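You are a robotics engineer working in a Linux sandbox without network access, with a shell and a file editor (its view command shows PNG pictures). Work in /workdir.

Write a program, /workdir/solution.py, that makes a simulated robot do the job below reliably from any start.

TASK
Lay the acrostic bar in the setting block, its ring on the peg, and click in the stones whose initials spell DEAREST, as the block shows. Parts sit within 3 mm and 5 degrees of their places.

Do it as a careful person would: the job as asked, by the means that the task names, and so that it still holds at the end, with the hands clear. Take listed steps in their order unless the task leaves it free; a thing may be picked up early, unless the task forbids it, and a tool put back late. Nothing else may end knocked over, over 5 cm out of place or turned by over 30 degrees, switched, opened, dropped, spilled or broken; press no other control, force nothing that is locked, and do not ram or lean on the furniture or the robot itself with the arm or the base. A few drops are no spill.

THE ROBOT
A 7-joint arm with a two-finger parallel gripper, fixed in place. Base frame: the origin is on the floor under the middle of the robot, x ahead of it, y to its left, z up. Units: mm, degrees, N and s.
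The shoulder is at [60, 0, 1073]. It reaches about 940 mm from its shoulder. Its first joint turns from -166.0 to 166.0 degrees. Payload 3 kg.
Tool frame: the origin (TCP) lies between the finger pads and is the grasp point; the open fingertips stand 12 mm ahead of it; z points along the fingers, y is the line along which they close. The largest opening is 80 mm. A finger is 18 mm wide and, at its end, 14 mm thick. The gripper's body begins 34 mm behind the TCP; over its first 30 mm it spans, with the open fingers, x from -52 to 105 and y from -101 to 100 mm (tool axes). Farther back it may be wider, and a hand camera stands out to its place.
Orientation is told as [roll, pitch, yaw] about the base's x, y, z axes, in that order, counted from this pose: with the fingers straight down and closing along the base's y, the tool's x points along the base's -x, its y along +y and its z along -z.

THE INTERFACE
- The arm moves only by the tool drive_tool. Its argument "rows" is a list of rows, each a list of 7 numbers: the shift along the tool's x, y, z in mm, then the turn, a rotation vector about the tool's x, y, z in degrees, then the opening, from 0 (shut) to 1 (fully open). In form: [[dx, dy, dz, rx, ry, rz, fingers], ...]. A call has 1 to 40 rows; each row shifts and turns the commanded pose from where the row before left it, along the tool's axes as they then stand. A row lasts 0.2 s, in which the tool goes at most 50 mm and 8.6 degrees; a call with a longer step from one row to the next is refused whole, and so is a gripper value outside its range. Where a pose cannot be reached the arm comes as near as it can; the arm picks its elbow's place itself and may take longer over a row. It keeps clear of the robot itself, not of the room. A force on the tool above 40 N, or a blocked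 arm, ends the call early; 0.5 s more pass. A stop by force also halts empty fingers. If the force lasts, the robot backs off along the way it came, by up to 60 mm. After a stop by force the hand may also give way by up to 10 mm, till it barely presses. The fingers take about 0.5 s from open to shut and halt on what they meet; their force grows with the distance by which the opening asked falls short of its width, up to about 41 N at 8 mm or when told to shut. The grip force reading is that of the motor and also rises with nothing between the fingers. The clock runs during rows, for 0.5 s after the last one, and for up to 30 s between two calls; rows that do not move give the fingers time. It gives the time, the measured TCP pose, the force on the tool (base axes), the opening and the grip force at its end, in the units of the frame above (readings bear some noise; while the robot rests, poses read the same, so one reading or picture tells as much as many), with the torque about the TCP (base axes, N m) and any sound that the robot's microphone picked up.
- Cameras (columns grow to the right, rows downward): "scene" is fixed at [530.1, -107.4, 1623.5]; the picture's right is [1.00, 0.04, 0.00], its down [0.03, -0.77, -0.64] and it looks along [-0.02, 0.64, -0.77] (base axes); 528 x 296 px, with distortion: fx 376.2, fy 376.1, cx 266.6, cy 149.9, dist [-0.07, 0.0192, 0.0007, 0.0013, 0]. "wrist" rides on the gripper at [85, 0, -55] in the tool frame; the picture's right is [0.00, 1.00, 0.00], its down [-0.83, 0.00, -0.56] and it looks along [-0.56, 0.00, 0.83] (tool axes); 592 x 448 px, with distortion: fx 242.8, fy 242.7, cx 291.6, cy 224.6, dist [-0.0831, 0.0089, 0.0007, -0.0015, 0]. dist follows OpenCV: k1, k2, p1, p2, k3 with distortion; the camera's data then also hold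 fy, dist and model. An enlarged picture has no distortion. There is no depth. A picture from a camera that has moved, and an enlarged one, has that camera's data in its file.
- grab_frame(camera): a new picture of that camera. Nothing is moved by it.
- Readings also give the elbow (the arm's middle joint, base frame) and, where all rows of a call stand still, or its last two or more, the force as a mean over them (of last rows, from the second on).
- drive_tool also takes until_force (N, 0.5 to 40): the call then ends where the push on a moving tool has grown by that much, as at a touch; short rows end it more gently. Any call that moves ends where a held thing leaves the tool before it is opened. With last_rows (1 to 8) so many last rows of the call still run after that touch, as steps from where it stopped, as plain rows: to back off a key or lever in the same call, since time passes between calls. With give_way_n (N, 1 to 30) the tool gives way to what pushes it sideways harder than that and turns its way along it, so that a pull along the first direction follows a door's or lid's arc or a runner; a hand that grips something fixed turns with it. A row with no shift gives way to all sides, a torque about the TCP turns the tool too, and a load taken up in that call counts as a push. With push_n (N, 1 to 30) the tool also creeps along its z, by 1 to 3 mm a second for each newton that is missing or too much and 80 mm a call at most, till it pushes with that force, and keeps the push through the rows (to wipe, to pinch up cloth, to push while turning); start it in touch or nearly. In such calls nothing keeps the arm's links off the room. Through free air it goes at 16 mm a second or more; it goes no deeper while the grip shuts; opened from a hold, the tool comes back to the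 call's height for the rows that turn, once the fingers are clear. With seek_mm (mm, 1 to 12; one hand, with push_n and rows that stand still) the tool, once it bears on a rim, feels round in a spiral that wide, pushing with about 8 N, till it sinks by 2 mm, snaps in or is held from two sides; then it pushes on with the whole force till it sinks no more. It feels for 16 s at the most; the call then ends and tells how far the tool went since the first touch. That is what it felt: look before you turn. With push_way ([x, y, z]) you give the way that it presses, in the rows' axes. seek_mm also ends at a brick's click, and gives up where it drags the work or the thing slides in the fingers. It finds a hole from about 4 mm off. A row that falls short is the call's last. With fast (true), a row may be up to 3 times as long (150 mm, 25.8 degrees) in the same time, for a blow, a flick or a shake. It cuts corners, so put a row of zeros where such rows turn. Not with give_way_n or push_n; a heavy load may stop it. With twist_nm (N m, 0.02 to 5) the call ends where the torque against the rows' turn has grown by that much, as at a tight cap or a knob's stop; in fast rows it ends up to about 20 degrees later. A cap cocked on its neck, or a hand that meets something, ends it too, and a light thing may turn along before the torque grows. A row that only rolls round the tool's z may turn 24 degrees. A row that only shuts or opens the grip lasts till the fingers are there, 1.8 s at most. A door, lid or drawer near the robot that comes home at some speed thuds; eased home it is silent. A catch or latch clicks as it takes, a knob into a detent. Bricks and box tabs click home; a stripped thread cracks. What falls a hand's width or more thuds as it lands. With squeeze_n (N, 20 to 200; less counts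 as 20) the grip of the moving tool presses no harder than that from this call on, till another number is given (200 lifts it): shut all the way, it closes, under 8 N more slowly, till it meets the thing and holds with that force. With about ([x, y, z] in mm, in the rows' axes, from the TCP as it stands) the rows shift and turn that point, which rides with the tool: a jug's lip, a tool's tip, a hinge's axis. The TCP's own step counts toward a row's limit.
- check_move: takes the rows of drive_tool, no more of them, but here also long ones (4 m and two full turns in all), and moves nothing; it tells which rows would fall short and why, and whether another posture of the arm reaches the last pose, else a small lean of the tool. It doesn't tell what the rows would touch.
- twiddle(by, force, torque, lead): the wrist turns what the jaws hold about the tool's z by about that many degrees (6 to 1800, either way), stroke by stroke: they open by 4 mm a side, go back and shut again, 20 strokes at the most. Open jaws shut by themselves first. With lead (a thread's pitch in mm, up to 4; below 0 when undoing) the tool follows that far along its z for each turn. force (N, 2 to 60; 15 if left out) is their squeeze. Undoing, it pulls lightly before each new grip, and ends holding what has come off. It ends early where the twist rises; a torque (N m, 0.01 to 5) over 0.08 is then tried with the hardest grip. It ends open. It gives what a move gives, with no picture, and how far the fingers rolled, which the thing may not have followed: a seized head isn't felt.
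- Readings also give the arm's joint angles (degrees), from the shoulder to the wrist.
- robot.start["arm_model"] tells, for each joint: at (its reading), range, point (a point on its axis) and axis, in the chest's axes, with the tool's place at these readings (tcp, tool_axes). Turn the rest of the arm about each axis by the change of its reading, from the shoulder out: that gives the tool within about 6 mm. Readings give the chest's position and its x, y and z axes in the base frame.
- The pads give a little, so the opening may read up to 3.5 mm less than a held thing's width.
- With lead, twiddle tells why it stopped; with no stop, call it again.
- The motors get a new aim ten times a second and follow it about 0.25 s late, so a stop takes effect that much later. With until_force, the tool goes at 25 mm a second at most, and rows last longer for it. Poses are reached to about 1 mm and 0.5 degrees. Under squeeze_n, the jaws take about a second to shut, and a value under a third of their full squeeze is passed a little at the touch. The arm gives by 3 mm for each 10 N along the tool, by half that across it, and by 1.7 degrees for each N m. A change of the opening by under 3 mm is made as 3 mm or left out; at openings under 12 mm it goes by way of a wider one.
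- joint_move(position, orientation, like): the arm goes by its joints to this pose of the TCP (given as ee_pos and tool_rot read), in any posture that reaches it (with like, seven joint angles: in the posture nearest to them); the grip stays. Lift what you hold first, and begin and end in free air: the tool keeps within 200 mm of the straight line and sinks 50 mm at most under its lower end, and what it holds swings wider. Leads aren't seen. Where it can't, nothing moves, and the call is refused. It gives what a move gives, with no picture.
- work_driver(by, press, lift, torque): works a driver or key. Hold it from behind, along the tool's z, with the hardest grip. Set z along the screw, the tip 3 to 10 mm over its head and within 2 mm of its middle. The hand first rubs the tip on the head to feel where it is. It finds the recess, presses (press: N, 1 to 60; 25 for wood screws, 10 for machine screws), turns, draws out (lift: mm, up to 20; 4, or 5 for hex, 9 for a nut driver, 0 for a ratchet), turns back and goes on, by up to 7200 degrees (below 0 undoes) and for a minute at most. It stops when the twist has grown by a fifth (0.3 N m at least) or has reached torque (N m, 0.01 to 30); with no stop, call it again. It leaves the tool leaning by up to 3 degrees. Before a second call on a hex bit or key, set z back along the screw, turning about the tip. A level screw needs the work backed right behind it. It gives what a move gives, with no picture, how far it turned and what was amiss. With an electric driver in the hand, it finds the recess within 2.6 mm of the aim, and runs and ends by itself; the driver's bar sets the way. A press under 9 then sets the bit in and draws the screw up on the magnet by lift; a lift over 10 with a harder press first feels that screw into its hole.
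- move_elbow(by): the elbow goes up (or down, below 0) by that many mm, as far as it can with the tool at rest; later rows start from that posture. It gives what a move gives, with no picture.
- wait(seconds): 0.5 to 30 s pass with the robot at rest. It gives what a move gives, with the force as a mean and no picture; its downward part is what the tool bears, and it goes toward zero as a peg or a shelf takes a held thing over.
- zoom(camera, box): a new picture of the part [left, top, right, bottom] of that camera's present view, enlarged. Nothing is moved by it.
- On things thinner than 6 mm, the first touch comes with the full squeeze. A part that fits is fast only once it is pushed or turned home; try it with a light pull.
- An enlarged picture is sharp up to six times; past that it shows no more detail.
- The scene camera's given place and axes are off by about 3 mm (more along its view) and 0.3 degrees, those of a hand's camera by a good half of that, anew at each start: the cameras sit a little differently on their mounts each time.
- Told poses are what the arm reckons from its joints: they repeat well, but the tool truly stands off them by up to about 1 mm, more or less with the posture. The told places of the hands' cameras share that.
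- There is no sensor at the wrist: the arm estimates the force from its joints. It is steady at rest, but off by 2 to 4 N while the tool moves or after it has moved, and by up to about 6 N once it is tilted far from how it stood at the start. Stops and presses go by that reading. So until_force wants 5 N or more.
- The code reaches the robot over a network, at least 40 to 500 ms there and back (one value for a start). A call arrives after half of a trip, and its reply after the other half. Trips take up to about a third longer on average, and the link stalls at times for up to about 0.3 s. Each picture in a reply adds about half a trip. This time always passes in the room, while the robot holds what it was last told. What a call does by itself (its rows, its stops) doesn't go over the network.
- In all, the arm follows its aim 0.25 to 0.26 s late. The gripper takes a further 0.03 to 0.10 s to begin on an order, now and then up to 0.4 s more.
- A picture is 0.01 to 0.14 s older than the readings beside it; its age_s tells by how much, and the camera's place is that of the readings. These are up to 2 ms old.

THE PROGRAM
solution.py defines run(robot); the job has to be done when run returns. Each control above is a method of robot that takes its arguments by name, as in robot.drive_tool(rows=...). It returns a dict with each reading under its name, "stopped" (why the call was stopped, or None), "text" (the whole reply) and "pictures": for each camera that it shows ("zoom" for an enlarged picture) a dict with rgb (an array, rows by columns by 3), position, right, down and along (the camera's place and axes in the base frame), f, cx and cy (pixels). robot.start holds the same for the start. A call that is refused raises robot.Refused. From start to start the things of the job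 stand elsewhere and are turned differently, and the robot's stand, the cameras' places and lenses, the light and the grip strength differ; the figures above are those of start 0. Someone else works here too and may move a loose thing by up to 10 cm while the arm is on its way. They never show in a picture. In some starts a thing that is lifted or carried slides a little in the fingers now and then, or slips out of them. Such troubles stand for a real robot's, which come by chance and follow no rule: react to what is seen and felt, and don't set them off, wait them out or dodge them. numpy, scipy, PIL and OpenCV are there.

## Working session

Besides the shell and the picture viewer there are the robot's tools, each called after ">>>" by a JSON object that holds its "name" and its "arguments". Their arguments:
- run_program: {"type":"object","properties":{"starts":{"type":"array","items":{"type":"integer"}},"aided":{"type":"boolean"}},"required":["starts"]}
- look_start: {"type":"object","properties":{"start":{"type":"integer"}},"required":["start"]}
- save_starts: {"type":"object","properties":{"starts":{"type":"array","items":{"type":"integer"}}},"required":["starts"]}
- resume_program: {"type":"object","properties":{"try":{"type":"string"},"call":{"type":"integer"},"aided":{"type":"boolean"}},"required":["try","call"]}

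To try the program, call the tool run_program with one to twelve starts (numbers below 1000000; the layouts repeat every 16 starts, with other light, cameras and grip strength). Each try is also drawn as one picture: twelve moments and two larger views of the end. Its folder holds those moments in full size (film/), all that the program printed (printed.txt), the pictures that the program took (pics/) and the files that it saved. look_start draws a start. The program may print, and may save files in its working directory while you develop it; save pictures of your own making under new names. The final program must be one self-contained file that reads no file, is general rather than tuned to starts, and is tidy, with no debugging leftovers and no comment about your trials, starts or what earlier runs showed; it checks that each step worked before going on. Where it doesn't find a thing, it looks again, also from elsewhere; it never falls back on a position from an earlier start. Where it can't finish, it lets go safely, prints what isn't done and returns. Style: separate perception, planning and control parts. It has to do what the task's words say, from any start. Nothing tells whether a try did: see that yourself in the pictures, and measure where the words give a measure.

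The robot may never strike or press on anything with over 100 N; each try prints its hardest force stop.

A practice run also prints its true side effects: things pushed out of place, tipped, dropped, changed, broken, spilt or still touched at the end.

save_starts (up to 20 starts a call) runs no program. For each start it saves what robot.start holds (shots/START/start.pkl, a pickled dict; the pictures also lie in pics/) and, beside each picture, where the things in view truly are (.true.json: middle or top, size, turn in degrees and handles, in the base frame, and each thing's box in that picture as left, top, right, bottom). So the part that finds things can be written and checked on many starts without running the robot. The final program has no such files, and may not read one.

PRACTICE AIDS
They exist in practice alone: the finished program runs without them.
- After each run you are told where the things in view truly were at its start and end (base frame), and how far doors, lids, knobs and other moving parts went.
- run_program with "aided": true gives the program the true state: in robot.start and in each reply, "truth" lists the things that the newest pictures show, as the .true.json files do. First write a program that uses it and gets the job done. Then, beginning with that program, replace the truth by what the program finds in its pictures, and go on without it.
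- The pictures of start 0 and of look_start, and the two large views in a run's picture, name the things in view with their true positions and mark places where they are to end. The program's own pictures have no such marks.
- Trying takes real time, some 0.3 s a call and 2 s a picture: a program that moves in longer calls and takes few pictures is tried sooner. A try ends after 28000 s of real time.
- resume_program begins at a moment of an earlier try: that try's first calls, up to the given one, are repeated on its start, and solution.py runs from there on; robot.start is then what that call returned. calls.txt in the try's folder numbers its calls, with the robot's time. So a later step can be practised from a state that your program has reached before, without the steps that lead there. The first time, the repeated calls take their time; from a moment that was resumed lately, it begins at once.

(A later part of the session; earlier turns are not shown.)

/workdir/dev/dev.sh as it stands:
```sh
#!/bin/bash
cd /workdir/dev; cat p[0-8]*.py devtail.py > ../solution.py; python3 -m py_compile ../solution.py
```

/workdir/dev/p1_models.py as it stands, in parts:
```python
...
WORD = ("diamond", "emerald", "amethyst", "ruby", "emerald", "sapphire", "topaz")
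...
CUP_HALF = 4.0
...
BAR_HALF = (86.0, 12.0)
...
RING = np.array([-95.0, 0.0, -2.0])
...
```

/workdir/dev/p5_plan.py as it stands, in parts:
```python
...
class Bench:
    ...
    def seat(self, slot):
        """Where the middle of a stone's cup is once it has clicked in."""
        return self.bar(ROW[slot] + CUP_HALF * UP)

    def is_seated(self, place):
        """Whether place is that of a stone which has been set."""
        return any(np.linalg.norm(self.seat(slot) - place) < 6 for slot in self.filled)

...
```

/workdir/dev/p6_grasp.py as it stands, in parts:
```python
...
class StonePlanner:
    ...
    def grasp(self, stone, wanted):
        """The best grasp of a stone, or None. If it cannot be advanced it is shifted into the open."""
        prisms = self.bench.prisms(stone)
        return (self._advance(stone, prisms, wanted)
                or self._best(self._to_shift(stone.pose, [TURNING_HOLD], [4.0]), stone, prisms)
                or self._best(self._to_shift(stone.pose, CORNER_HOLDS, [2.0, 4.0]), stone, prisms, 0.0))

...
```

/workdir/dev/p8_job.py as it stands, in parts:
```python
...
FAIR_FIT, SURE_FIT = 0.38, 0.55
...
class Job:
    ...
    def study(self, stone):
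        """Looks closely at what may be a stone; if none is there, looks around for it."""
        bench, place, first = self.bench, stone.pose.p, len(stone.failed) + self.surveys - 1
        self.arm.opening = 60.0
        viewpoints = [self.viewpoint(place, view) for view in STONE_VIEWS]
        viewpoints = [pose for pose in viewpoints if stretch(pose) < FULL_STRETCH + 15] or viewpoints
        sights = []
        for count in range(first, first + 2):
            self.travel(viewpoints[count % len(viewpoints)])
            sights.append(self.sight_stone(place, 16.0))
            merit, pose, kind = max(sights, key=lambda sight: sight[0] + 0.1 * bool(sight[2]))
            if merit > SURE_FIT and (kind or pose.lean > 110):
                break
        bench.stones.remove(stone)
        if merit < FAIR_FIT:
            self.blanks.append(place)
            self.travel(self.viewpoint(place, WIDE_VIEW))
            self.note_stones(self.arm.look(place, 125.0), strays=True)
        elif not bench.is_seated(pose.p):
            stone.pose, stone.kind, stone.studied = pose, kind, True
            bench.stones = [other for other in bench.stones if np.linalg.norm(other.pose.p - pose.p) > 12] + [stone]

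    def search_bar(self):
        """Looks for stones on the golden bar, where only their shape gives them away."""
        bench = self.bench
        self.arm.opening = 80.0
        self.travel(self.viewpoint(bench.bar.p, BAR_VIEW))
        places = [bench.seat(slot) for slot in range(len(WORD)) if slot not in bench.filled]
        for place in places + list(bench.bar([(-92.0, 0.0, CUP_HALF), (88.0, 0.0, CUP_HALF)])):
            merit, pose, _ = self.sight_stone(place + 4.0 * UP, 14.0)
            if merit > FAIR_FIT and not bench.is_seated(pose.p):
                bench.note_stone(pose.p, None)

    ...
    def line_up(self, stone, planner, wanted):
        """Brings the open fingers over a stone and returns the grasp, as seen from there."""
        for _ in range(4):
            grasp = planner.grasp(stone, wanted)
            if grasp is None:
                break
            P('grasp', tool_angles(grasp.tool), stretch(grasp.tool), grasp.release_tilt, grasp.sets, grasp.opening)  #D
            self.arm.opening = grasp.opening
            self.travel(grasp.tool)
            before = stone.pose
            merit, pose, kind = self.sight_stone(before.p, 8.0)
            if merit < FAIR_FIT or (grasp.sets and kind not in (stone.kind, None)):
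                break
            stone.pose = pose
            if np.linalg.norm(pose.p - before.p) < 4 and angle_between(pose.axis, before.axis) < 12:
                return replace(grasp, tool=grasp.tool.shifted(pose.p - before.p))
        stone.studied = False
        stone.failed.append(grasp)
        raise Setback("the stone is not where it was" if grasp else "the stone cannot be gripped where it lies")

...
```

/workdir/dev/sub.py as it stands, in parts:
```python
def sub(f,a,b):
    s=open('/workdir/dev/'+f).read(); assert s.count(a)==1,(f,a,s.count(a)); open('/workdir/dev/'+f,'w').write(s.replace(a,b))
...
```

```bash
cd /workdir/dev && cat p4_things.py p5_plan.py
```

```text
# ======================================================================
# Perception: the bar, the stand and the stones
# ======================================================================

def inside(pose, half, points, margin=0.0):
    """Which points lie over a rectangle."""
    return (abs(pose.local(points)[..., :2]) <= np.add(half, margin)).all(-1)


def top_view(views, layer_of, middle, z, ignore=()):
    """Lays the pictures onto a level plane, in cells of 2 mm.

    Returns the mean of layer_of(view) and the cells' places; ignore holds rectangles to blank.
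    """
    steps = np.arange(-500.0, 500.0, 2.0)
    x, y = np.meshgrid(middle[0] + steps, middle[1] + steps)
    cells = np.stack([x, y, np.full_like(x, z)], -1)
    total, count = np.zeros(x.shape, np.float32), np.zeros(x.shape, np.float32)
    for view in views:
        pixels = view.project(cells)
        shown = view.holds(pixels)
        total += shown * view.sample(pixels, layer_of(view))
        count += shown
    for pose, half in ignore:
        total[inside(pose, half, cells, 6.0)] = 0
    return total / np.maximum(count, 1), cells


def best_match(layer, cells, pattern, radius, yaws):
    """Where and at which yaw pattern(x, y) agrees best with a top view: (agreement, pose)."""
    steps = np.arange(-radius, radius + 1, 2.0)
    offsets = np.stack(np.meshgrid(steps, steps), -1)
    best = (-np.inf, None)
    for yaw in yaws:
        kernel = pattern(*np.moveaxis(offsets @ turn("z", yaw)[:2, :2], -1, 0)).astype(np.float32)
        score = cv2.filter2D(layer, -1, kernel, borderType=cv2.BORDER_CONSTANT)
        if score.max() > best[0]:
            best = float(score.max()), level_pose(cells.reshape(-1, 3)[score.argmax()], yaw)
    return best


def contrast(light, dark):
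    return light / light.sum() - dark / dark.sum()


def spot_bar(views, block):
    """The rough middle and direction of the golden bar, or None."""
    def pattern(x, y):
        return contrast((abs(x) < 92) & (abs(y) < 12),
                        (abs(x) < 112) & (abs(y) < 24) & ((abs(x) > 98) | (abs(y) > 14)))

    layer, cells = top_view(views, lambda view: view.gold, block.p, block.p[2] - 2)
    score, pose = best_match(layer, cells, pattern, 116, np.arange(0, 180, 3.0))
    return pose if score > 0.25 else None


def find_bar(view, rough, heights, filled):
    """The bar's pose in a close view, given its rough middle and direction: (pose, support)."""
    def edges(eye):
        return bar_edges(eye, filled)

    guesses = [level_pose((*rough.p[:2], z), rough.yaw + flip + swing).nudged((9.0, 0, 0, 0, pitch, 0))
               for z in heights for flip in (0, 180) for swing in (-3, -1.5, 0, 1.5, 3) for pitch in (-6, 0, 6)]
    slid = slide_to_edges(view, edges, guesses, 16.0)
    return max((fit_edges([view], edges, pose, stays_level(8.0), (2.5, 1.5, 1.0, 0.6, 0.4, 0.4))
                for _, pose in slid[:5]), key=lambda fit: fit[1])


def refit_bar(view, bar, filled, prior=None):
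    """The bar's pose in a view, starting from nearly the right one: (pose, support)."""
    return fit_edges([view], lambda eye: bar_edges(eye, filled), bar, prior, (2.0, 1.5, 1.0, 0.6, 0.4, 0.4))


def find_held_bar(view, tool, expected, filled):
    """The pose, in the tool's frame, of the bar between the fingers: (pose, support)."""
    def between_pads(pose):
        return 100 * (tool.R.T @ pose.R)[1, ::2]

    guesses = [tool @ Pose(np.array([x, 0.0, 0.0]), turn("y", swing)) @ expected
               for x in (0, -3, 3, -6, 6) for swing in (0, -3, 3, -6, 6, -10, 10, -15, 15)]
    slid = slide_to_edges(view, lambda eye: bar_edges(eye, filled), guesses, 2.0)
    pose, support = max((refit_bar(view, guess, filled, between_pads) for _, guess in slid[:4]),
                        key=lambda fit: fit[1])
    return tool.inverse() @ pose, support


def lies_in_bed(bar, block):
    """Whether the bar lies flat between the block's guides with its ring on the peg."""
    ends = np.array([RING, (BAR_HALF[0], 0.0, 0.0)])
    off = block.local(bar(ends)) - BAR_ON_BLOCK(ends)
    return bool((abs(off) < (2.4, 2.4, 2.9)).all()) and angle_between(bar.axis, block.axis) < 4.5


def find_stand(views, block, bar):
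    """The pose of the dark stone stand with its light name strip, or None."""
    def pattern(x, y):
        along = abs(x) < STAND_HALF[0]
        strip = along & (y > STAND_STRIP[0]) & (y < STAND_STRIP[1])
        wood = along & (y > STAND_STRIP[1] + 1) & (y < STAND_HALF[1])
        behind = along & (y > STAND_HALF[1] + 6) & (y < STAND_HALF[1] + 20)
        ends = (abs(x) > STAND_HALF[0] + 2) & (abs(x) < STAND_HALF[0] + 14) & (abs(y) < STAND_HALF[1])
        return contrast(strip, wood) + contrast(behind, wood) + 0.5 * contrast(ends, wood)

    def brightness(view):
        return np.clip(view.features[..., 0] - np.median(view.features[..., 0]), -0.5, 0.2)

    z = block.p[2] - BLOCK_HEIGHT + STAND_HEIGHT
    known = [(block.nudged((*BLOCK_MIDDLE, 0, 0, 0, 0)), BLOCK_HALF), (bar, (105.0, 12.0))]
    layer, cells = top_view(views, brightness, block.p, z, known)
    score, pose = best_match(layer, cells, pattern, 182, np.arange(0, 360, 2.0))
    pose, support = fit_edges(views, stand_edges, pose, lambda p: np.append(200 * p.axis[:2], 10 * (p.p[2] - z)),
                              (4.0, 3.0, 2.0, 1.5, 1.0))
    P('stand', block.local(pose.p), wrap(pose.yaw - block.yaw), score, support)  #D
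    return level_pose(pose.p, pose.yaw) if score > 0.6 and support > 0.15 else None


def gem_by_colour(features):
    """The kind of gem with these colours, or None if they are not vivid."""
    hue, chroma = hue_and_chroma(np.median(features, axis=0))
    return min(HUES, key=lambda name: abs(wrap(hue - HUES[name]))) if chroma > 0.35 else None


def spot_stones(view, z, golden, painted):
    """Golden or vivid patches of a stone's size: a list of (place, likely kind or None).

    golden and painted hold the corners of known things whose gold or colours mean nothing.
    """
    def outside(things):
        mask = np.ones(view.gold.shape, np.uint8)
        for corners in things:
            cv2.fillConvexPoly(mask, cv2.convexHull(np.rint(view.project(corners)).astype(np.int32)), 0)
        return mask > 0

    hue, chroma = hue_and_chroma(view.features)
    gem = (chroma > 0.45) & ((abs(wrap(hue - 60)) > 50) | ((chroma > 0.8) & (hue < 45))) & outside(painted)
    mask = gem | ((view.gold > 0.35) & outside(golden) & outside(painted))
    gap = round(4 * float(view.scale(view.at_height(view.size / 2, z))))
    joined_up = cv2.morphologyEx(mask.astype(np.uint8), cv2.MORPH_CLOSE, np.ones((gap, gap), np.uint8))
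    count, labels = cv2.connectedComponents(joined_up)
    found = []
    for label in range(1, count):
        part = (labels == label) & mask
        if part.sum() < 12:
            continue
        middle, sides, _ = cv2.minAreaRect(cv2.findNonZero(part.astype(np.uint8)))
        if not view.holds(np.array(middle), 0.6 * max(sides)) or view.rays(middle)[2] > -0.3:
            continue
        place = view.at_height(middle, z)
        scale = view.scale(place)
        if 8 * scale < max(sides) < 40 * scale and part.sum() > 12 * scale ** 2:
            coloured = (part & gem).sum() > 25 * scale ** 2
            found.append((place, gem_by_colour(view.features[part & gem]) if coloured else None))
    return found


def stone_at(p, lean, toward):
    return Pose(np.array(p, float), turn("z", toward) @ turn("y", lean))


def metal_look(view, pose):
    """From 0 to 1: how much the cup of a stone at this pose looks like gold, and not like topaz."""
    points = stone_metal(pose.local(view.pose.p))
    if not len(points):
        return 0.0
    pixels = view.project(pose(points))[None]
    topaz = np.clip((view.sample(pixels, view.features)[..., 2] - 0.85) / 0.25, 0, 1)
    return min(1.0, view.sample(pixels, view.gold).mean() / 0.4) * (1.0 - float(topaz.mean()))


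def gem_kind(view, pose):
    """The kind of the stone at this pose, or None if too little of its gem shows."""
    points = stone_gem(pose.local(view.pose.p))
    if len(points) < 20:
        return None
    colours = view.sample(view.project(pose(points))[None], view.features)[0]
    shade = np.median(colours[:, 0]) - np.median(view.features[..., 0])
    return gem_by_colour(colours) or ("diamond" if shade > -0.5 else "jet")


def fit_stone(view, guesses, prior, span):
    """The best of the guessed stone poses, refined: (pose, merit from 0 to 1)."""
    slid = [guess for _, guess in slide_to_edges(view, stone_edges, guesses, span, stone_metal)]
    best_by_lean = {round(guess.lean / 30): guess for guess in reversed(slid[4:])}
    fits = [fit_edges([view], stone_edges, guess, prior) for guess in slid[:4] + list(best_by_lean.values())]
    return max(((pose, support * (0.5 + 0.5 * metal_look(view, pose))) for pose, support in fits),
               key=lambda fit: fit[1])


def find_stone(view, place, grounds, span):
    """The pose of the stone that lies near place on a top at one of these heights: (pose, merit)."""
    def on(ground):
        middle = view.at_height(view.project(place), ground + 8.5)
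        guesses = [stone_at((*middle[:2], ground + resting_height(lean)), lean, toward)
                   for lean in RESTING_LEANS for toward in (range(0, 360, 20) if 0 < lean < 180 else (0,))]
        return fit_stone(view, guesses, lambda p: [0.7 * (p.p[2] - ground - resting_height(p.lean))], span)

    return max(map(on, grounds), key=lambda fit: fit[1])


def find_held_stone(view, tool, expected):
    """The pose, in the tool's frame, of the stone between the fingers: (pose, merit)."""
    def between_pads(pose):
        held = tool.inverse() @ pose
        return np.append((0.4, 2.0, 0.4) * (held.p - expected.p), 60 * held.axis[1])

    guesses = [tool @ Pose(expected.p, turn("y", swing) @ expected.R) for swing in range(-60, 61, 10)]
    unmoved = fit_stone(view, [tool @ expected], between_pads, 1.5)
    moved = fit_stone(view, guesses, between_pads, 7.0)
    pose, merit = moved if moved[1] > unmoved[1] + 0.05 else unmoved
    return tool.inverse() @ pose, merit


def find_set_stone(view, seat):
    """The pose of the stone that should stand at seat: (pose, merit)."""
    return fit_stone(view, [level_pose(seat, 0)], lambda p: 0.5 * (p.p - seat), 2.0)

# ======================================================================
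# Planning: reach, room for the hand, routes
# ======================================================================

SHOULDER = np.array([60.0, 0.0, 1073.0])
FULL_STRETCH = 714.5        # the wrist is kept this near to the shoulder
HEADINGS = (-102.0, 190.0)  # what the last joint allows, counted from the arm's direction
TRAVEL_HEIGHT = 42.0        # over the table, for the lowest point of hand and load
PACES = (35.0, 12.0)        # mm a row: empty, and with a load, which then rolls less if it slips
FINGERTIP = (9.0, 12.0)     # a fingertip's corner along the tool's x and z

# The table, and its back corners and back, where other things stand, as (left, right, front,
# height) in the block's frame.
SURROUNDINGS = ((-2000, 2000, -1000, 0), (-2000, 2000, 340, 120),
                (-2000, -265, 90, 35), (-2000, -265, 160, 120), (265, 2000, 90, 35), (265, 2000, 160, 120))


def tool_axes(heading, tilt, roll=0.0):
    """Tool axes; a positive tilt leans the hand toward heading and raises the camera."""
    return turn("z", heading) @ turn("y", tilt) @ turn("x", roll) @ FINGERS_DOWN


def outward(p):
    return bearing(p - SHOULDER)


def tool_angles(pose):
    """Heading, tilt and roll, the heading wound as the last joint has to take it."""
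    roll, tilt, heading = Rotation.from_matrix(pose.R @ FINGERS_DOWN).as_euler("xyz", degrees=True)
    middle = outward(pose.p) + np.mean(HEADINGS)
    return np.array([middle + wrap(heading - middle), tilt, roll])


def stretch(pose):
    """How far the wrist is from the shoulder."""
    x, y, z = pose.local(SHOULDER)
    return math.hypot(math.hypot(x, y) - 88.0, z + 207.0)


def strain(pose):
    """The cost of holding a pose: 0 if easy, infinite if the arm cannot."""
    reach = stretch(pose)
    if reach > FULL_STRETCH or not HEADINGS[0] <= tool_angles(pose)[0] - outward(pose.p) <= HEADINGS[1]:
        return math.inf
    return 0.08 * max(reach - 690.0, 0.0)


def within_reach(pose):
    """The pose, drawn level toward the robot as far as needed."""
    while stretch(pose) > FULL_STRETCH + 1 and np.hypot(*pose.p[:2]) > 300:
        pose = pose.shifted(-2.0 * turn("z", outward(pose.p))[:, 0])
    return pose


def glide(start, goal, step=40.0, swing=8.0):
    """Poses from start (left out) to goal, at most step and swing apart."""
    first, last = tool_angles(start), tool_angles(goal)
    count = math.ceil(max(np.linalg.norm(goal.p - start.p) / step, abs(last - first).sum() / swing, 1))
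    return [Pose(start.p + t * (goal.p - start.p), tool_axes(*(first + t * (last - first))))
            for t in np.arange(1, count + 1) / count]


def grid(*spans):
    """Points of a box; each span is (low, high, count)."""
    return np.array(list(itertools.product(*(np.linspace(*span) for span in spans))))


@lru_cache(maxsize=None)
def hand_points(opening):
    """Points on the fingers, the gripper's body and the camera (tool frame)."""
    inner, (half, tip) = opening / 2, FINGERTIP
    finger = np.concatenate([grid((-half, half, 7), (inner, inner + 14 + 0.36 * back, 5), (tip - back, tip, 1))
                             for back in (0, 2, 4, 7, 10, 14, 19, 25, 32)])
    return np.concatenate([finger, finger * (1, -1, 1), grid((-52, 35, 8), (-101, 101, 21), (-31, -31, 1)),
                           grid((45, 105, 7), (-24, 24, 5), (-31, -31, 1))])


BAR_POINTS = grid((-105, 86, 20), (-12, 12, 3), (-BAR_THICKNESS, 0, 2))
STONE_POINTS = np.concatenate([circle(z * UP, radius, 12)[0] for z, radius in STONE_PROFILE])
NO_POINTS = np.zeros((0, 3))


@dataclass
class Prism:
    """Something that stands on the table: a rounded rectangle whose top is at pose."""
    pose: Pose
    half: tuple
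    radius: float = 0.0

    def beside(self, points):
        """Level distance of points from the outline, below 0 inside."""
        over = abs(self.pose.local(points)[..., :2]) - self.half
        return np.linalg.norm(np.maximum(over, 0), axis=-1) + np.minimum(over.max(-1), 0) - self.radius


def room(points, prisms):
    """How far the points could move sideways before they meet something."""
    gaps = [prism.beside(points[points[:, 2] < prism.pose.p[2] + 0.6]) for prism in prisms]
    return float(np.concatenate(gaps).min(initial=50.0))


def raised(pose, points, prisms, floor):
    """The pose, lifted till its points (tool frame) pass over floor and all prisms."""
    placed = pose(points)
    lift = floor - placed[:, 2].min()
    for prism in prisms:
        near = placed[prism.beside(placed) < 20.0]
        lift = max(lift, prism.pose.p[2] + 8.0 - near[:, 2].min(initial=np.inf))
    return pose.shifted(max(lift, 0.0) * UP)


def route(start, goal, opening, load, bench):
    """Poses that lead straight up from start and across to a safe height over goal."""
    points, pace = np.concatenate([hand_points(opening), load]), PACES[len(load) > 0]
    prisms, floor = bench.prisms(), bench.table + TRAVEL_HEIGHT
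    first, last = (raised(pose, points, prisms, floor) for pose in (start, goal))
    across = [within_reach(raised(pose, points, prisms, floor)) for pose in glide(first, last, pace, 7.0)]
    poses = glide(start, first, 12.0) + [first] if first.p[2] > start.p[2] + 0.5 else []
    for a, b in zip([first] + across, across):
        poses += glide(a, b, 1.35 * pace)
    return poses


@dataclass(eq=False)
class Stone:
    """What is known of a loose stone. Until it is studied, place and kind are guesses."""
    pose: Pose
    kind: str = None
    studied: bool = False
    failed: list = field(default_factory=list)


@dataclass
class Bench:
    """What is known of the bench."""
    block: Pose
    bar: Pose = None
    rest: Pose = None
    stand: Pose = None
    stones: list = field(default_factory=list)
    filled: set = field(default_factory=set)

    @property
    def table(self):
        return self.block.p[2] - BLOCK_HEIGHT

    def on_table(self, x, y, height=0.0):
        """A frame at this place along and across the block, height over the table."""
        return level_pose(self.block((x, y, height - BLOCK_HEIGHT)), self.block.yaw)

    def seat(self, slot):
        """Where the middle of a stone's cup is once it has clicked in."""
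        return self.bar(ROW[slot] + CUP_HALF * UP)

    def is_seated(self, place):
        """Whether place is that of a stone which has been set."""
        return any(np.linalg.norm(self.seat(slot) - place) < 6 for slot in self.filled)

    def is_on_block(self, place):
        return bool(inside(self.on_table(*BLOCK_MIDDLE), BLOCK_HALF, place))

    def note_stone(self, place, kind):
        """Adds a stone that may lie at place, unless it is known."""
        same = [stone for stone in self.stones if np.linalg.norm((stone.pose.p - place)[:2]) < 14]
        if not same:
            self.stones.append(Stone(level_pose(place, 0), kind))
        elif kind and not same[0].kind and not same[0].studied:
            same[0].pose, same[0].kind = level_pose(place, 0), kind

    def fixtures(self):
        """The block, the bar's rest and the stand, as far as they have been found."""
        parts = ((self.on_table(*BLOCK_MIDDLE, BLOCK_HEIGHT), BLOCK_HALF),
                 (self.rest, REST_HALF), (self.stand, STAND_HALF))
        return [Prism(pose, half) for pose, half in parts if pose]

    def grounds(self, place):
        """Heights of the tops that a stone near place may lie on."""
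        heights = [self.table] + [prism.pose.p[2] for prism in self.fixtures() if prism.beside(place) < 12]
        if self.stand and inside(self.stand, STAND_HALF, place, 8):
            heights.append(self.stand.p[2] - PIN_LENGTH)
        if self.bar and inside(self.bar, BAR_HALF, place, 8):
            heights += [self.bar.p[2], self.bar.p[2] + 1 - PIN_LENGTH]
        return heights

    def prisms(self, *without):
        """Everything that the hand has to keep off."""
        prisms = self.fixtures() + [Prism(level_pose(self.block(PEG), 0), (0, 0), 3.0)]
        prisms += [Prism(self.on_table((left + right) / 2, front + 1000, height), ((right - left) / 2, 1000))
                   for left, right, front, height in SURROUNDINGS]
        if self.bar:
            prisms += [Prism(level_pose(self.seat(slot) + z * UP, 0), (0, 0), radius)
                       for slot in self.filled for z, radius in ((3.9, 7.5), (6.0, 6.4), (8.0, 5.3))]
        if self.bar and not any(thing is self.bar for thing in without):
            prisms += [Prism(level_pose(self.bar((x, 0, 0)), self.bar.yaw), (12, 12))
                       for x in np.linspace(-93, 74, 8)]
        return prisms + [Prism(level_pose(stone.pose.p + 11 * UP, 0), (0, 0), 10.0 if stone.studied else 14.0)
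                         for stone in self.stones if not any(thing is stone for thing in without)]
```

```bash
cd /workdir/dev && cat p6_grasp.py p7_arm.py
```

```text
# ======================================================================
# Planning: views, grasps and places
# ======================================================================

BAR_OPENINGS = (36.0, 33.0, 30.0, 28.5, 27.0)   # to go down round the bar
BAR_RELEASE = 29.0
STONE_OPENING = 23.0    # to go down round a stone
STONE_RELEASE = 18.5    # to let go of one between its neighbours
TILTS = (-15, -10, -5, 0, 5, 10, 15, 20, 25, 30, 35, 40)
TURNING_HOLD = np.array([-3.0, 0.0, 8.8])   # a stone's middle, for tilting it either way near the table
CORNER_HOLDS = grid((-6, 6, 5), (0, 0, 1), (8, 10.5, 2))    # the same, for getting one out of a tight place
NO_WAY = -math.inf


def best_of(options):
    """Of (score, plan) pairs, the plan with the highest score, or None if none will do."""
    score, plan = max(options, key=lambda option: option[0], default=(NO_WAY, None))
    return plan if score > NO_WAY else None


def view_pose(camera, target, distance, heading, tilt, dip=0.0):
    """The tool pose that shows target from distance, dip above the picture's middle."""
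    axes = tool_axes(heading, tilt)
    sight = axes @ turn("y", -dip) @ camera.axis
    return Pose(target - distance * sight - axes @ camera.p, axes)


def ease(tool, opening, prisms, least_gap=1.0):
    """How good a tool pose is for room and reach."""
    cost = strain(tool)
    if cost == math.inf:
        return NO_WAY
    gap = room(tool(hand_points(opening)), prisms)
    return min(gap, 4.5) - cost if gap > least_gap else NO_WAY


@dataclass
class Grasp:
    """A way to take a thing: the tool's pose, the thing's pose in it, the opening on the way down."""
    tool: Pose
    held: Pose
    opening: float
    release_tilt: float = 0.0
    sets: bool = False

    def like(self, other):
        return (abs(tool_angles(self.tool) - tool_angles(other.tool)) < (25, 12, 90)).all()


def plan_bar_grasp(bench):
    """The best grasp across the bar's width, or None.

    The fingers' sloping backs may come nearer to things than their tips to the bar.
    """
    prisms, options = bench.prisms(bench.bar), []
    for flip, along, lift, opening in itertools.product((0, 180), (-15, -35, 10, 30), (1.4, 2.8), BAR_OPENINGS):
        held = Pose(np.array([along, 0.0, FINGERTIP[1] - BAR_THICKNESS + lift]), tool_axes(flip, 0)).inverse()
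        tool = bench.bar @ held.inverse()
        gap = min(room(tool(hand_points(opening)), prisms) + 1.2, opening / 2 - BAR_HALF[1], 5.0)
        if gap > 0.0:
            penalty = flip / 180 + abs(along + 15) / 20 + lift + strain(tool)
            options.append((gap - penalty, Grasp(tool, held, opening)))
    return best_of(options)


def plan_bar_release(block, held):
    """The tool pose in which the held bar, or a finger, touches down in the bed, or None.

    Where upright fingers do not reach, the bar rolls on its lower edge as little as it must.
    """
    points = np.concatenate([hand_points(2 * BAR_HALF[1]), held(BAR_POINTS)])
    for roll in sorted(range(-24, 25), key=abs):
        edge = np.array([0.0, -math.copysign(BAR_HALF[1], roll), 1.0 - BAR_THICKNESS])
        tool = (block @ BAR_ON_BLOCK).turned_about(edge, turn("x", roll)) @ held.inverse()
        tool = tool.shifted((block.p[2] - tool(points)[:, 2].min()) * UP)
        if strain(tool) < math.inf:
            return tool
    return None


def hold_for_setting(tilt):
    """Where a stone belongs between the pads if the hand is to set it at this tilt.

    The lowest corner of the fingers stays above the cup's bottom and near the stone's axis.
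    """
    slope, over = math.radians(abs(tilt)), CUP_HALF - 1.0
    along = np.clip(1.2 / max(math.tan(slope), 1e-3), 3.3, FINGERTIP[0])
    x = -FINGERTIP[0] + along * math.cos(slope) + over * math.sin(slope)
    z = FINGERTIP[1] + along * math.sin(slope) - over * math.cos(slope)
    return Pose(np.array([math.copysign(1.0, tilt) * x, 0.0, z]), tool_axes(0.0, tilt).T)


def ways_to_reach(bench, place, held, opening):
    """(ease, tool pose) for each heading with which held, a frame in the hand, gets upright to place."""
    prisms = bench.prisms(bench.bar)
    tools = [level_pose(place, bench.bar.yaw + yaw) @ held.inverse() for yaw in range(0, 360, 3)]
    return [(ease(tool, opening, prisms, 0.0) - 0.002 * abs(tool_angles(tool)[0] - outward(tool.p) - 110), tool)
            for tool in tools]


def plan_setting(bench, slot, held):
    """The best tool pose that puts a stone, held like this, into its seat, or None."""
    return best_of(ways_to_reach(bench, bench.seat(slot), held, STONE_RELEASE))


def plan_touch(bench, place):
    """The tool pose in which the shut fingers' lowest edge touches place, or None."""
    edge = np.array([1.0 - FINGERTIP[0], 0.0, FINGERTIP[1]])
    return best_of((score - 0.03 * tilt, tool) for tilt in TILTS if tilt >= 10
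                   for score, tool in ways_to_reach(bench, place, Pose(edge, tool_axes(0.0, tilt).T), 0.0))


def plan_drag(bench):
    """The point of the bar's top at the end that is most out of place, and the shift it needs."""
    handles = np.array([(-80.0, 0.0, 0.0), (57.0, 0.0, 0.0)])
    shifts = ((bench.block @ BAR_ON_BLOCK)(handles) - bench.bar(handles)) * (1, 1, 0)
    worst = np.linalg.norm(shifts, axis=1).argmax()
    return bench.bar(handles[worst]), shifts[worst]


class StonePlanner:
    """Plans how stones get into one socket.

    A stone that leans too far to be set at once is turned from one resting lean to the next.
    """

    def __init__(self, bench, slot):
        self.bench = bench
        ways = {tilt: ways_to_reach(bench, bench.seat(slot), hold_for_setting(tilt), STONE_RELEASE)
                for tilt in TILTS}
        self.settings = {tilt: max(score for score, _ in options) for tilt, options in ways.items()}

    @staticmethod
    def _ways(pose):
        """Headings for the hand, each with the stone's lean toward it."""
        if not 15 < pose.lean < 165:
            return [(heading, 180.0 * round(pose.lean / 180)) for heading in range(0, 360, 10)]
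        return [(bearing(pose.axis), pose.lean), (bearing(pose.axis) + 180, -pose.lean)]

    def _to_set(self, pose):
        for (heading, lean), (tilt, setting) in itertools.product(self._ways(pose), self.settings.items()):
            if TILTS[0] - 3 <= tilt + lean <= TILTS[-1] + 3:
                held, axes = hold_for_setting(tilt), tool_axes(heading, tilt + lean)
                tool = Pose(pose.p - axes @ held.p, axes)
                yield setting - 0.03 * abs(tilt - 5), Grasp(tool, held, STONE_OPENING, tilt, sets=True)

    def _to_turn(self, pose, next_lean):
        for (heading, lean), tilt, sign in itertools.product(self._ways(pose), TILTS, (1, -1)):
            release = wrap(tilt - lean + sign * next_lean)
            if TILTS[0] <= release <= TILTS[-1]:
                held, axes = Pose(TURNING_HOLD, tool_axes(0.0, tilt - lean).T), tool_axes(heading, tilt)
                tool = Pose(pose.p - axes @ held.p, axes)
                yield -0.08 * max(abs(tilt - 11), abs(release - 11)), Grasp(tool, held, STONE_OPENING, release)

    @staticmethod
    def _to_shift(pose, holds, gaps):
        for askew, tilt, hold, gap in itertools.product(range(0, 360, 15), TILTS, holds, gaps):
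            axes = tool_axes(bearing(pose.axis) + askew, tilt)
            held = Pose(hold, axes.T @ pose.R)
            opening = round(2 * (abs(held(STONE_POINTS)[:, 1]).max() + gap))
            merit = gap - 4.0 * abs(held.axis[1]) - 0.4 * np.linalg.norm(hold - TURNING_HOLD) - 0.04 * abs(tilt - 11)
            yield merit, Grasp(Pose(pose.p - axes @ hold, axes), held, opening, tilt)

    @staticmethod
    def _best(options, stone, prisms, least_gap=1.0):
        def score(merit, grasp):
            roundabout = abs(tool_angles(grasp.tool)[0] - outward(grasp.tool.p) - 120)
            repeats = sum(grasp.like(failed) for failed in stone.failed if failed)
            return merit + ease(grasp.tool, grasp.opening, prisms, least_gap) - 0.004 * roundabout - 3.0 * repeats

        return best_of((score(merit, grasp), grasp) for merit, grasp in options)

    def _advance(self, stone, prisms, wanted):
        """A grasp that sets the stone or turns it nearer to upright, or None."""
        pose = stone.pose
        grasp = self._best(self._to_set(pose), stone, prisms) if wanted else None
        nearer = [lean for lean in RESTING_LEANS[1:] if lean < pose.lean - 20]
        return grasp or (self._best(self._to_turn(pose, nearer[-1]), stone, prisms) if nearer else None)

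    def grasp(self, stone, wanted):
        """The best grasp of a stone, or None. If it cannot be advanced it is shifted into the open."""
        prisms = self.bench.prisms(stone)
        return (self._advance(stone, prisms, wanted)
                or self._best(self._to_shift(stone.pose, [TURNING_HOLD], [4.0]), stone, prisms)
                or self._best(self._to_shift(stone.pose, CORNER_HOLDS, [2.0, 4.0]), stone, prisms, 0.0))

    def place(self, grasp):
        """The tool pose that puts a held stone on a free part of the table, or None."""
        bench, prisms = self.bench, self.bench.prisms()
        spots = bench.block(grid((-240, 240, 25), (-110, 30, 8), (-BLOCK_HEIGHT, 0, 1)))
        free = np.array([room(spot[None] + 3 * UP, prisms) for spot in spots])
        cost = (0.005 * np.linalg.norm(spots - grasp.tool.p, axis=1) - 0.2 * free
                + 0.03 * np.maximum(np.hypot(*(spots - SHOULDER)[:, :2].T) - 720, 0))
        fallback = None
        for spot, off in itertools.product(spots[np.argsort(cost)[:8]], (135, 100, 170, 70, 0, -45, 45, -80)):
            axes = tool_axes(outward(spot) + off, grasp.release_tilt)
            lying = Pose(spot, axes @ grasp.held.R)
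            lying = lying.shifted(resting_height(lying.lean) * UP)
            tool = lying @ grasp.held.inverse()
            if ease(tool, grasp.opening, prisms) > 3.0:
                fallback = fallback or tool
                if self._advance(Stone(lying), prisms, True):
                    return tool
        return fallback

# ======================================================================
# Control: the arm
# ======================================================================

TOUCH = 8.0     # N: a push that counts as a touch


class Setback(Exception):
    """A step did not work out; the job looks again and retries."""


class Impasse(Setback):
    """Retrying the step would not help."""


def zoom_box(low, high, size):
    """A box of the picture's shape around the pixels low to high, at most six times enlarged."""
    half = size / 2 * np.clip(((high - low) / size).max(), 1 / 6, 1)
    middle = np.clip((low + high) / 2, half, size - half)
    return [int(round(v)) for v in (*(middle - half), *(middle + half))]


class Arm:
    """The arm, its gripper and its hand camera."""

    def __init__(self, robot):
        self.robot = robot
        self.snaps = 0
        self._read(robot.start)
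        self.opening = min(self.width, 80.0)
        self.lens = self._frame("wrist")
        self.camera = self.pose.inverse() @ self.lens.told
        self.mount = IDENTITY

    def _read(self, reply):
        roll, tilt, heading = reply["tool_rot"]
        self.pose = Pose(np.array(reply["ee_pos"], float), tool_axes(heading, tilt, roll))
        self.width = reply["width"]
        self.snaps += sum("snap" in line for line in reply["text"].splitlines() if line.startswith("heard"))

    def _frame(self, camera):
        return View(self.robot.grab_frame(camera=camera)["pictures"][camera])

    @property
    def loaded(self):
        """Whether the fingers are shut on something."""
        return self.opening == 0.0 and self.width > 8.0

    def follow(self, poses, **options):
        """Drives through the poses, one row each. Returns why it stopped, or None."""
        steps = [a.inverse() @ b for a, b in zip([self.pose] + poses, poses)]
        rows = [[*step.p.tolist(), *Rotation.from_matrix(step.R).as_rotvec(degrees=True).tolist(),
                 self.opening / 80.0] for step in steps]
        for first in range(0, len(rows), 40):
            reply = self.robot.drive_tool(rows=rows[first:first + 40], **options)
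            self._read(reply)
            if reply["stopped"]:
                return reply["stopped"]
        return None

    def slide(self, goal, step, **options):
        """Goes straight to goal, by step in each row."""
        return self.follow(glide(self.pose, goal, step), **options)

    def rise(self, height):
        self.slide(self.pose.shifted(height * UP), 7.0)

    def lower(self, goal, clear, beyond=0.0):
        """Lines up at clear above goal, then goes down to beyond under it, or to a touch.

        Each stage mends the error of the last. Returns how far above goal the tool ends.
        """
        for height, step in ((clear + 7.0, 8.0), (clear, 4.0), (-beyond, 1.6 if beyond > 1.0 else 2.5)):
            if self.pose.p[2] > goal.p[2] + height + 2.0:
                if self.slide(goal.shifted(height * UP), step, until_force=TOUCH):
                    break
        return self.pose.p[2] - goal.p[2]

    def push(self, force):
        """Pushes down with this force, then eases off.

        Under load the arm gives away from its shoulder, so the aim leans a little toward it.
        """
        way = -UP - 0.12 * turn("z", outward(self.pose.p))[:, 0]
        self.slide(self.pose.shifted((6.0 + 0.9 * force) * way), 1.0, until_force=force)

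    def wipe(self, shift):
        """Shifts level while bearing down, which drags along what lies under the fingers."""
        self.slide(self.pose.shifted(shift), 1.0, push_n=TOUCH, push_way=(-UP @ self.pose.R).tolist())

    def grip(self, opening):
        self.opening = opening
        self.follow([self.pose] * 2)

    def look(self, points, margin):
        """An enlarged picture of these points and margin around them."""
        eye = self.pose @ self.camera @ self.mount
        points = np.reshape(points, (-1, 3))
        pixels = self.lens.project(points, eye)
        pad = margin * self.lens.focal[0] / max(eye.local(points)[:, 2].min(), 30.0)
        box = zoom_box(pixels.min(0) - pad, pixels.max(0) + pad, self.lens.size)
        return View(self.robot.zoom(camera="wrist", box=box)["pictures"]["zoom"], self.mount)

    def tiles(self, camera):
        """Overlapping enlarged parts of a camera's view, from the middle outward."""
        size = self._frame(camera).size
        middles = grid((1 / 6, 5 / 6, 5), (1 / 6, 5 / 6, 5))
        for middle in sorted(middles, key=lambda m: np.linalg.norm(m - (0.5, 0.6))):
            box = zoom_box(size * (middle - 1 / 6), size * (middle + 1 / 6), size)
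            yield View(self.robot.zoom(camera=camera, box=box)["pictures"]["zoom"])
```

```bash
cd /workdir/dev && ls ../runs/019_start226 && grep -v '^ #' ../runs/019_start226/out.txt | cut -c1-190 | head -120; ./dev.sh; tail -3 ../solution.py
```

```text
calls.pkl
calls.txt
film
film.png
out.txt
pics
printed.txt
solution.py
calib 7 [1.37, 0.37, 0.58] [641.7, 497.95, 779.32] -44.89 0.16
stand [-1.7, -123.26, -8.03] -0.17 1.14 0.44
survey [(None, [-132.0, -79.0]), ('sapphire', [-202.0, -52.0]), ('emerald', [-190.0, 18.0]), (None, [-109.0, -120.0]), ('emerald', [-37.0, 63.0]), (None, [26.0, 68.0]), ('ruby', [202.0, -166
study bar [660.9, 523.08, 781.53] -44.62 0.48 0.75 None
bed view 0.72 [0.06, 0.1, -0.01]
check bar [[-0.31, -0.56, -0.5], [-0.31, 0.1, -0.96]] 0.36 0.72 None
=== slot 0
=== slot 1
=== slot 2
measure [672.91, 525.01, 769.81] 132.18 60.17 0.22461708 jet None
measure [690.04, 518.04, 768.84] 89.74 36.32 0.10801297 jet None
measure [687.72, 511.38, 769.56] 118.8 44.93 0.2271 jet None
measure [704.92, 503.22, 768.96] 88.01 39.81 0.10318449 jet None
measure [754.43, 610.32, 769.52] 77.04 -97.76 0.14 topaz None
measure [739.44, 598.38, 769.46] 104.69 175.94 0.17687427 None None
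measure [494.57, 535.61, 770.22] 0.18 165.97 0.71 topaz None
measure [481.07, 491.95, 775.35] 0.21 1.37 0.77 jet None
measure [608.46, 364.4, 775.26] 0.24 30.5 0.69 coral None
measure [669.11, 237.12, 770.14] 0.04 140.93 0.77 ruby None
measure [650.54, 556.43, 787.68] 52.89 -132.84 0.28 topaz None
measure [640.64, 567.64, 787.59] 50.62 84.46 0.24029505 jet None
measure [521.85, 645.92, 770.21] 0.31 -145.68 0.79 emerald None
measure [464.33, 604.63, 770.28] 0.13 -82.14 0.81 sapphire None
measure [637.39, 541.92, 789.72] 54.32 127.25 0.31 emerald None
measure [673.74, 508.26, 793.86] 132.65 -26.28 0.67 None None
measure [673.77, 508.22, 793.85] 132.3 -26.49 0.68 None None
measure [703.14, 487.96, 793.65] 51.0 130.68 0.35 topaz None
measure [718.93, 474.53, 793.51] 106.41 33.2 0.35 topaz None
measure [604.45, 582.43, 790.09] 150.12 127.78 0.51 None None
measure [727.35, 469.19, 788.87] 90.25 -134.21 0.32 topaz None
measure [673.69, 508.3, 793.94] 133.12 -26.88 0.66 None None
measure [605.44, 584.35, 794.01] 150.16 -174.89 0.51 None None
measure [600.03, 580.34, 787.95] 147.94 125.39 0.54 None None
grasp [125.39, 0.0, 0.0] 707.36 0 False 23
measure [605.56, 575.52, 793.93] 139.01 123.04 0.43 None None
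grasp [153.04, 25.0, 0.0] 690.35 25 False 25
measure [603.38, 582.86, 790.15] 157.13 122.5 0.54 None None
grasp [122.5, 0.0, 0.0] 711.28 0 False 23
measure [604.61, 575.57, 793.89] 135.06 132.84 0.48 None None
grasp [-47.16, -10.0, 0.0] 711.06 35.06 False 23.0
measure [618.33, 565.86, 790.21] 1.0 118.39 0.56 diamond None
SETBACK the stone is not where it was 
measure [618.31, 565.29, 790.23] 0.23 -76.09 0.64 diamond None
grasp [153.12, 20.0, 0.0] 688.99 20 False 23
measure [673.59, 508.12, 794.0] 133.38 -26.24 0.64 None None
place [733.86, 250.76, 779.13] [155.4, 20.0, 0.0]
measure [734.33, 251.4, 769.93] 132.46 -27.05 0.63 None None
grasp [152.95, -10.0, 0.0] 665.11 32.46 False 23.0
measure [734.09, 251.16, 770.0] 131.17 -27.36 0.72 amethyst None
place [732.92, 252.58, 777.86] [120.4, 32.46, 0.0]
measure [734.89, 249.17, 768.99] 89.07 -59.36 0.73 amethyst None
grasp [120.64, -10.0, 0.0] 645.93 33.07 False 23.0
measure [734.32, 249.31, 768.79] 88.99 -59.58 0.76 amethyst None
place [732.88, 252.66, 778.47] [120.4, 33.07, 0.0]
measure [733.74, 251.36, 769.36] 40.71 -59.91 0.81 amethyst None
grasp [120.09, -15.71, 0.0] 650.76 25 True 23.0
measure [733.59, 251.62, 769.19] 40.95 -59.57 0.87 amethyst None
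held [-4.67, -0.2, 10.28] [-4.74, 0.0, 10.68] -0.25 0.7
bar local [-0.07, 0.38, -0.0] 0.53 [153.29, 25.0, 0.0] 687.15
entered [0.6, 0.32, 2.09]
set? [0.42, 0.43, 0.64] 0.4 0.7 None
=== slot 3
grasp [140.0, 15.0, 0.0] 551.9 15 True 23.0
measure [668.76, 237.54, 770.25] 0.18 147.5 0.76 ruby None
held [-3.68, 0.01, 10.47] [-3.9, 0.0, 10.26] -0.16 0.58
bar local [-0.09, 0.01, -0.0] 0.51 [162.29, 15.0, 0.0] 689.1
entered [-0.0, 0.36, 1.51]
set? [-0.3, -0.05, 0.27] 0.04 0.69 None
=== slot 4
grasp [180.0, 15.0, 0.0] 685.45 15 True 23.0
measure [521.7, 646.0, 770.23] 0.2 173.79 0.81 emerald None
held [-4.17, -0.22, 10.07] [-3.9, 0.0, 10.26] -0.4 0.58
bar local [-0.28, 0.3, 0.01] 0.5 [162.29, 15.0, 0.0] 690.03
entered [-0.39, 0.09, 1.86]
set? [-0.25, 0.52, 0.69] 0.33 0.7 None
=== slot 5
grasp [180.0, 15.0, 0.0] 620.88 15 True 23.0
measure [464.5, 604.45, 770.24] 0.13 143.19 0.82 sapphire None
held [-3.92, 0.07, 10.21] [-3.9, 0.0, 10.26] -0.07 0.62
bar local [-0.21, -0.14, 0.01] 0.53 [165.29, 15.0, 0.0] 689.92
entered [0.03, 0.09, 1.39]
set? [-0.33, -0.18, 0.77] 0.15 0.69 None
=== slot 6
grasp [200.0, 15.0, 0.0] 570.22 15 True 23.0
measure [494.49, 535.3, 770.2] 0.19 -153.6 0.81 topaz None
SETBACK stopped in row 5: the held thing left the tool; the commanded pose is now the measured one 
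measure [512.55, 530.48, 769.77] 132.47 -15.51 0.64 None None
grasp [164.49, -10.0, 0.0] 633.18 32.47 False 23.0
measure [513.01, 529.88, 769.84] 131.7 -14.54 0.72 topaz None
place [490.98, 575.31, 777.86] [188.04, 32.47, 0.0]
measure [493.45, 579.81, 768.86] 89.71 8.2 0.66 topaz None
grasp [188.2, -5.0, 0.0] 657.04 38.71 False 23.0
measure [493.41, 579.91, 768.75] 89.07 8.03 0.7 topaz None
place [490.34, 577.05, 778.2] [153.04, 38.71, 0.0]
measure [493.51, 575.84, 769.22] 41.18 -26.29 0.63 topaz None
grasp [153.71, -11.18, 0.0] 648.8 30 True 23.0
measure [493.02, 575.69, 769.12] 41.06 -25.82 0.86 topaz None
held [-4.66, 0.17, 10.79] [-4.64, 0.0, 11.05] -0.12 0.69
bar local [0.09, -0.35, -0.02] 0.56 [150.29, 30.0, 0.0] 689.02
entered [0.13, 0.46, 1.82]
set? [0.13, -0.01, 0.53] 0.61 0.7 None
bed view 0.73 [0.0, -0.09, -0.11]
check bar [[-0.08, -0.32, 0.06], [-0.07, 0.97, -1.53]] 0.59 0.78 None
def _find_block(self):
    _fb(self); self.bench.filled |= PRESET; self.clicked |= PRESET
Job.find_block = _find_block
```

```bash
cd /workdir/dev && cp p*.py bak/ && cat sub.py && python3 - <<'E'
from sub import *
sub('p5_plan.py','''    def is_seated(self, place):
        """Whether place is that of a stone which has been set."""
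        return any(np.linalg.norm(self.seat(slot) - place) < 6 for slot in self.filled)
''','''    def is_on_bar(self, place):
        """Whether what looks like a stone at place is part of the bar: a set stone, or the ring."""
        return (any(np.linalg.norm(self.seat(slot) - place) < 6 for slot in self.filled)
                or np.linalg.norm((self.bar(RING) - place)[:2]) < 10)
''')
sub('p5_plan.py','def is_on_bar','def is_bar_part')
sub('p8_job.py','elif not bench.is_seated(pose.p):','elif not bench.is_bar_part(pose.p):')
sub('p8_job.py','if merit > FAIR_FIT and not bench.is_seated(pose.p):','if merit > FAIR_FIT and not bench.is_bar_part(pose.p):')
sub('p8_job.py','''        places = [bench.seat(slot) for slot in range(len(WORD)) if slot not in bench.filled]
        for place in places + list(bench.bar([(-92.0, 0.0, CUP_HALF), (88.0, 0.0, CUP_HALF)])):
''','''        places = [bench.seat(slot) for slot in range(len(WORD)) if slot not in bench.filled]
        for place in places + [bench.bar((BAR_HALF[0], 0.0, CUP_HALF))]:
''')
sub('p8_job.py','''            if merit < FAIR_FIT or (grasp.sets and kind not in (stone.kind, None)):
                break
''','''            if merit < FAIR_FIT or self.bench.is_bar_part(pose.p) or (grasp.sets and kind not in (stone.kind, None)):
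                break
''')
E
grep -n is_seated p*.py; ./dev.sh
```

```text
def sub(f,a,b):
    s=open('/workdir/dev/'+f).read(); assert s.count(a)==1,(f,a,s.count(a)); open('/workdir/dev/'+f,'w').write(s.replace(a,b))
def between(f,a,b,new):
    s=open('/workdir/dev/'+f).read(); i=s.index(a); j=s.index(b,i) if b else len(s); open('/workdir/dev/'+f,'w').write(s[:i]+new+s[j:])
```

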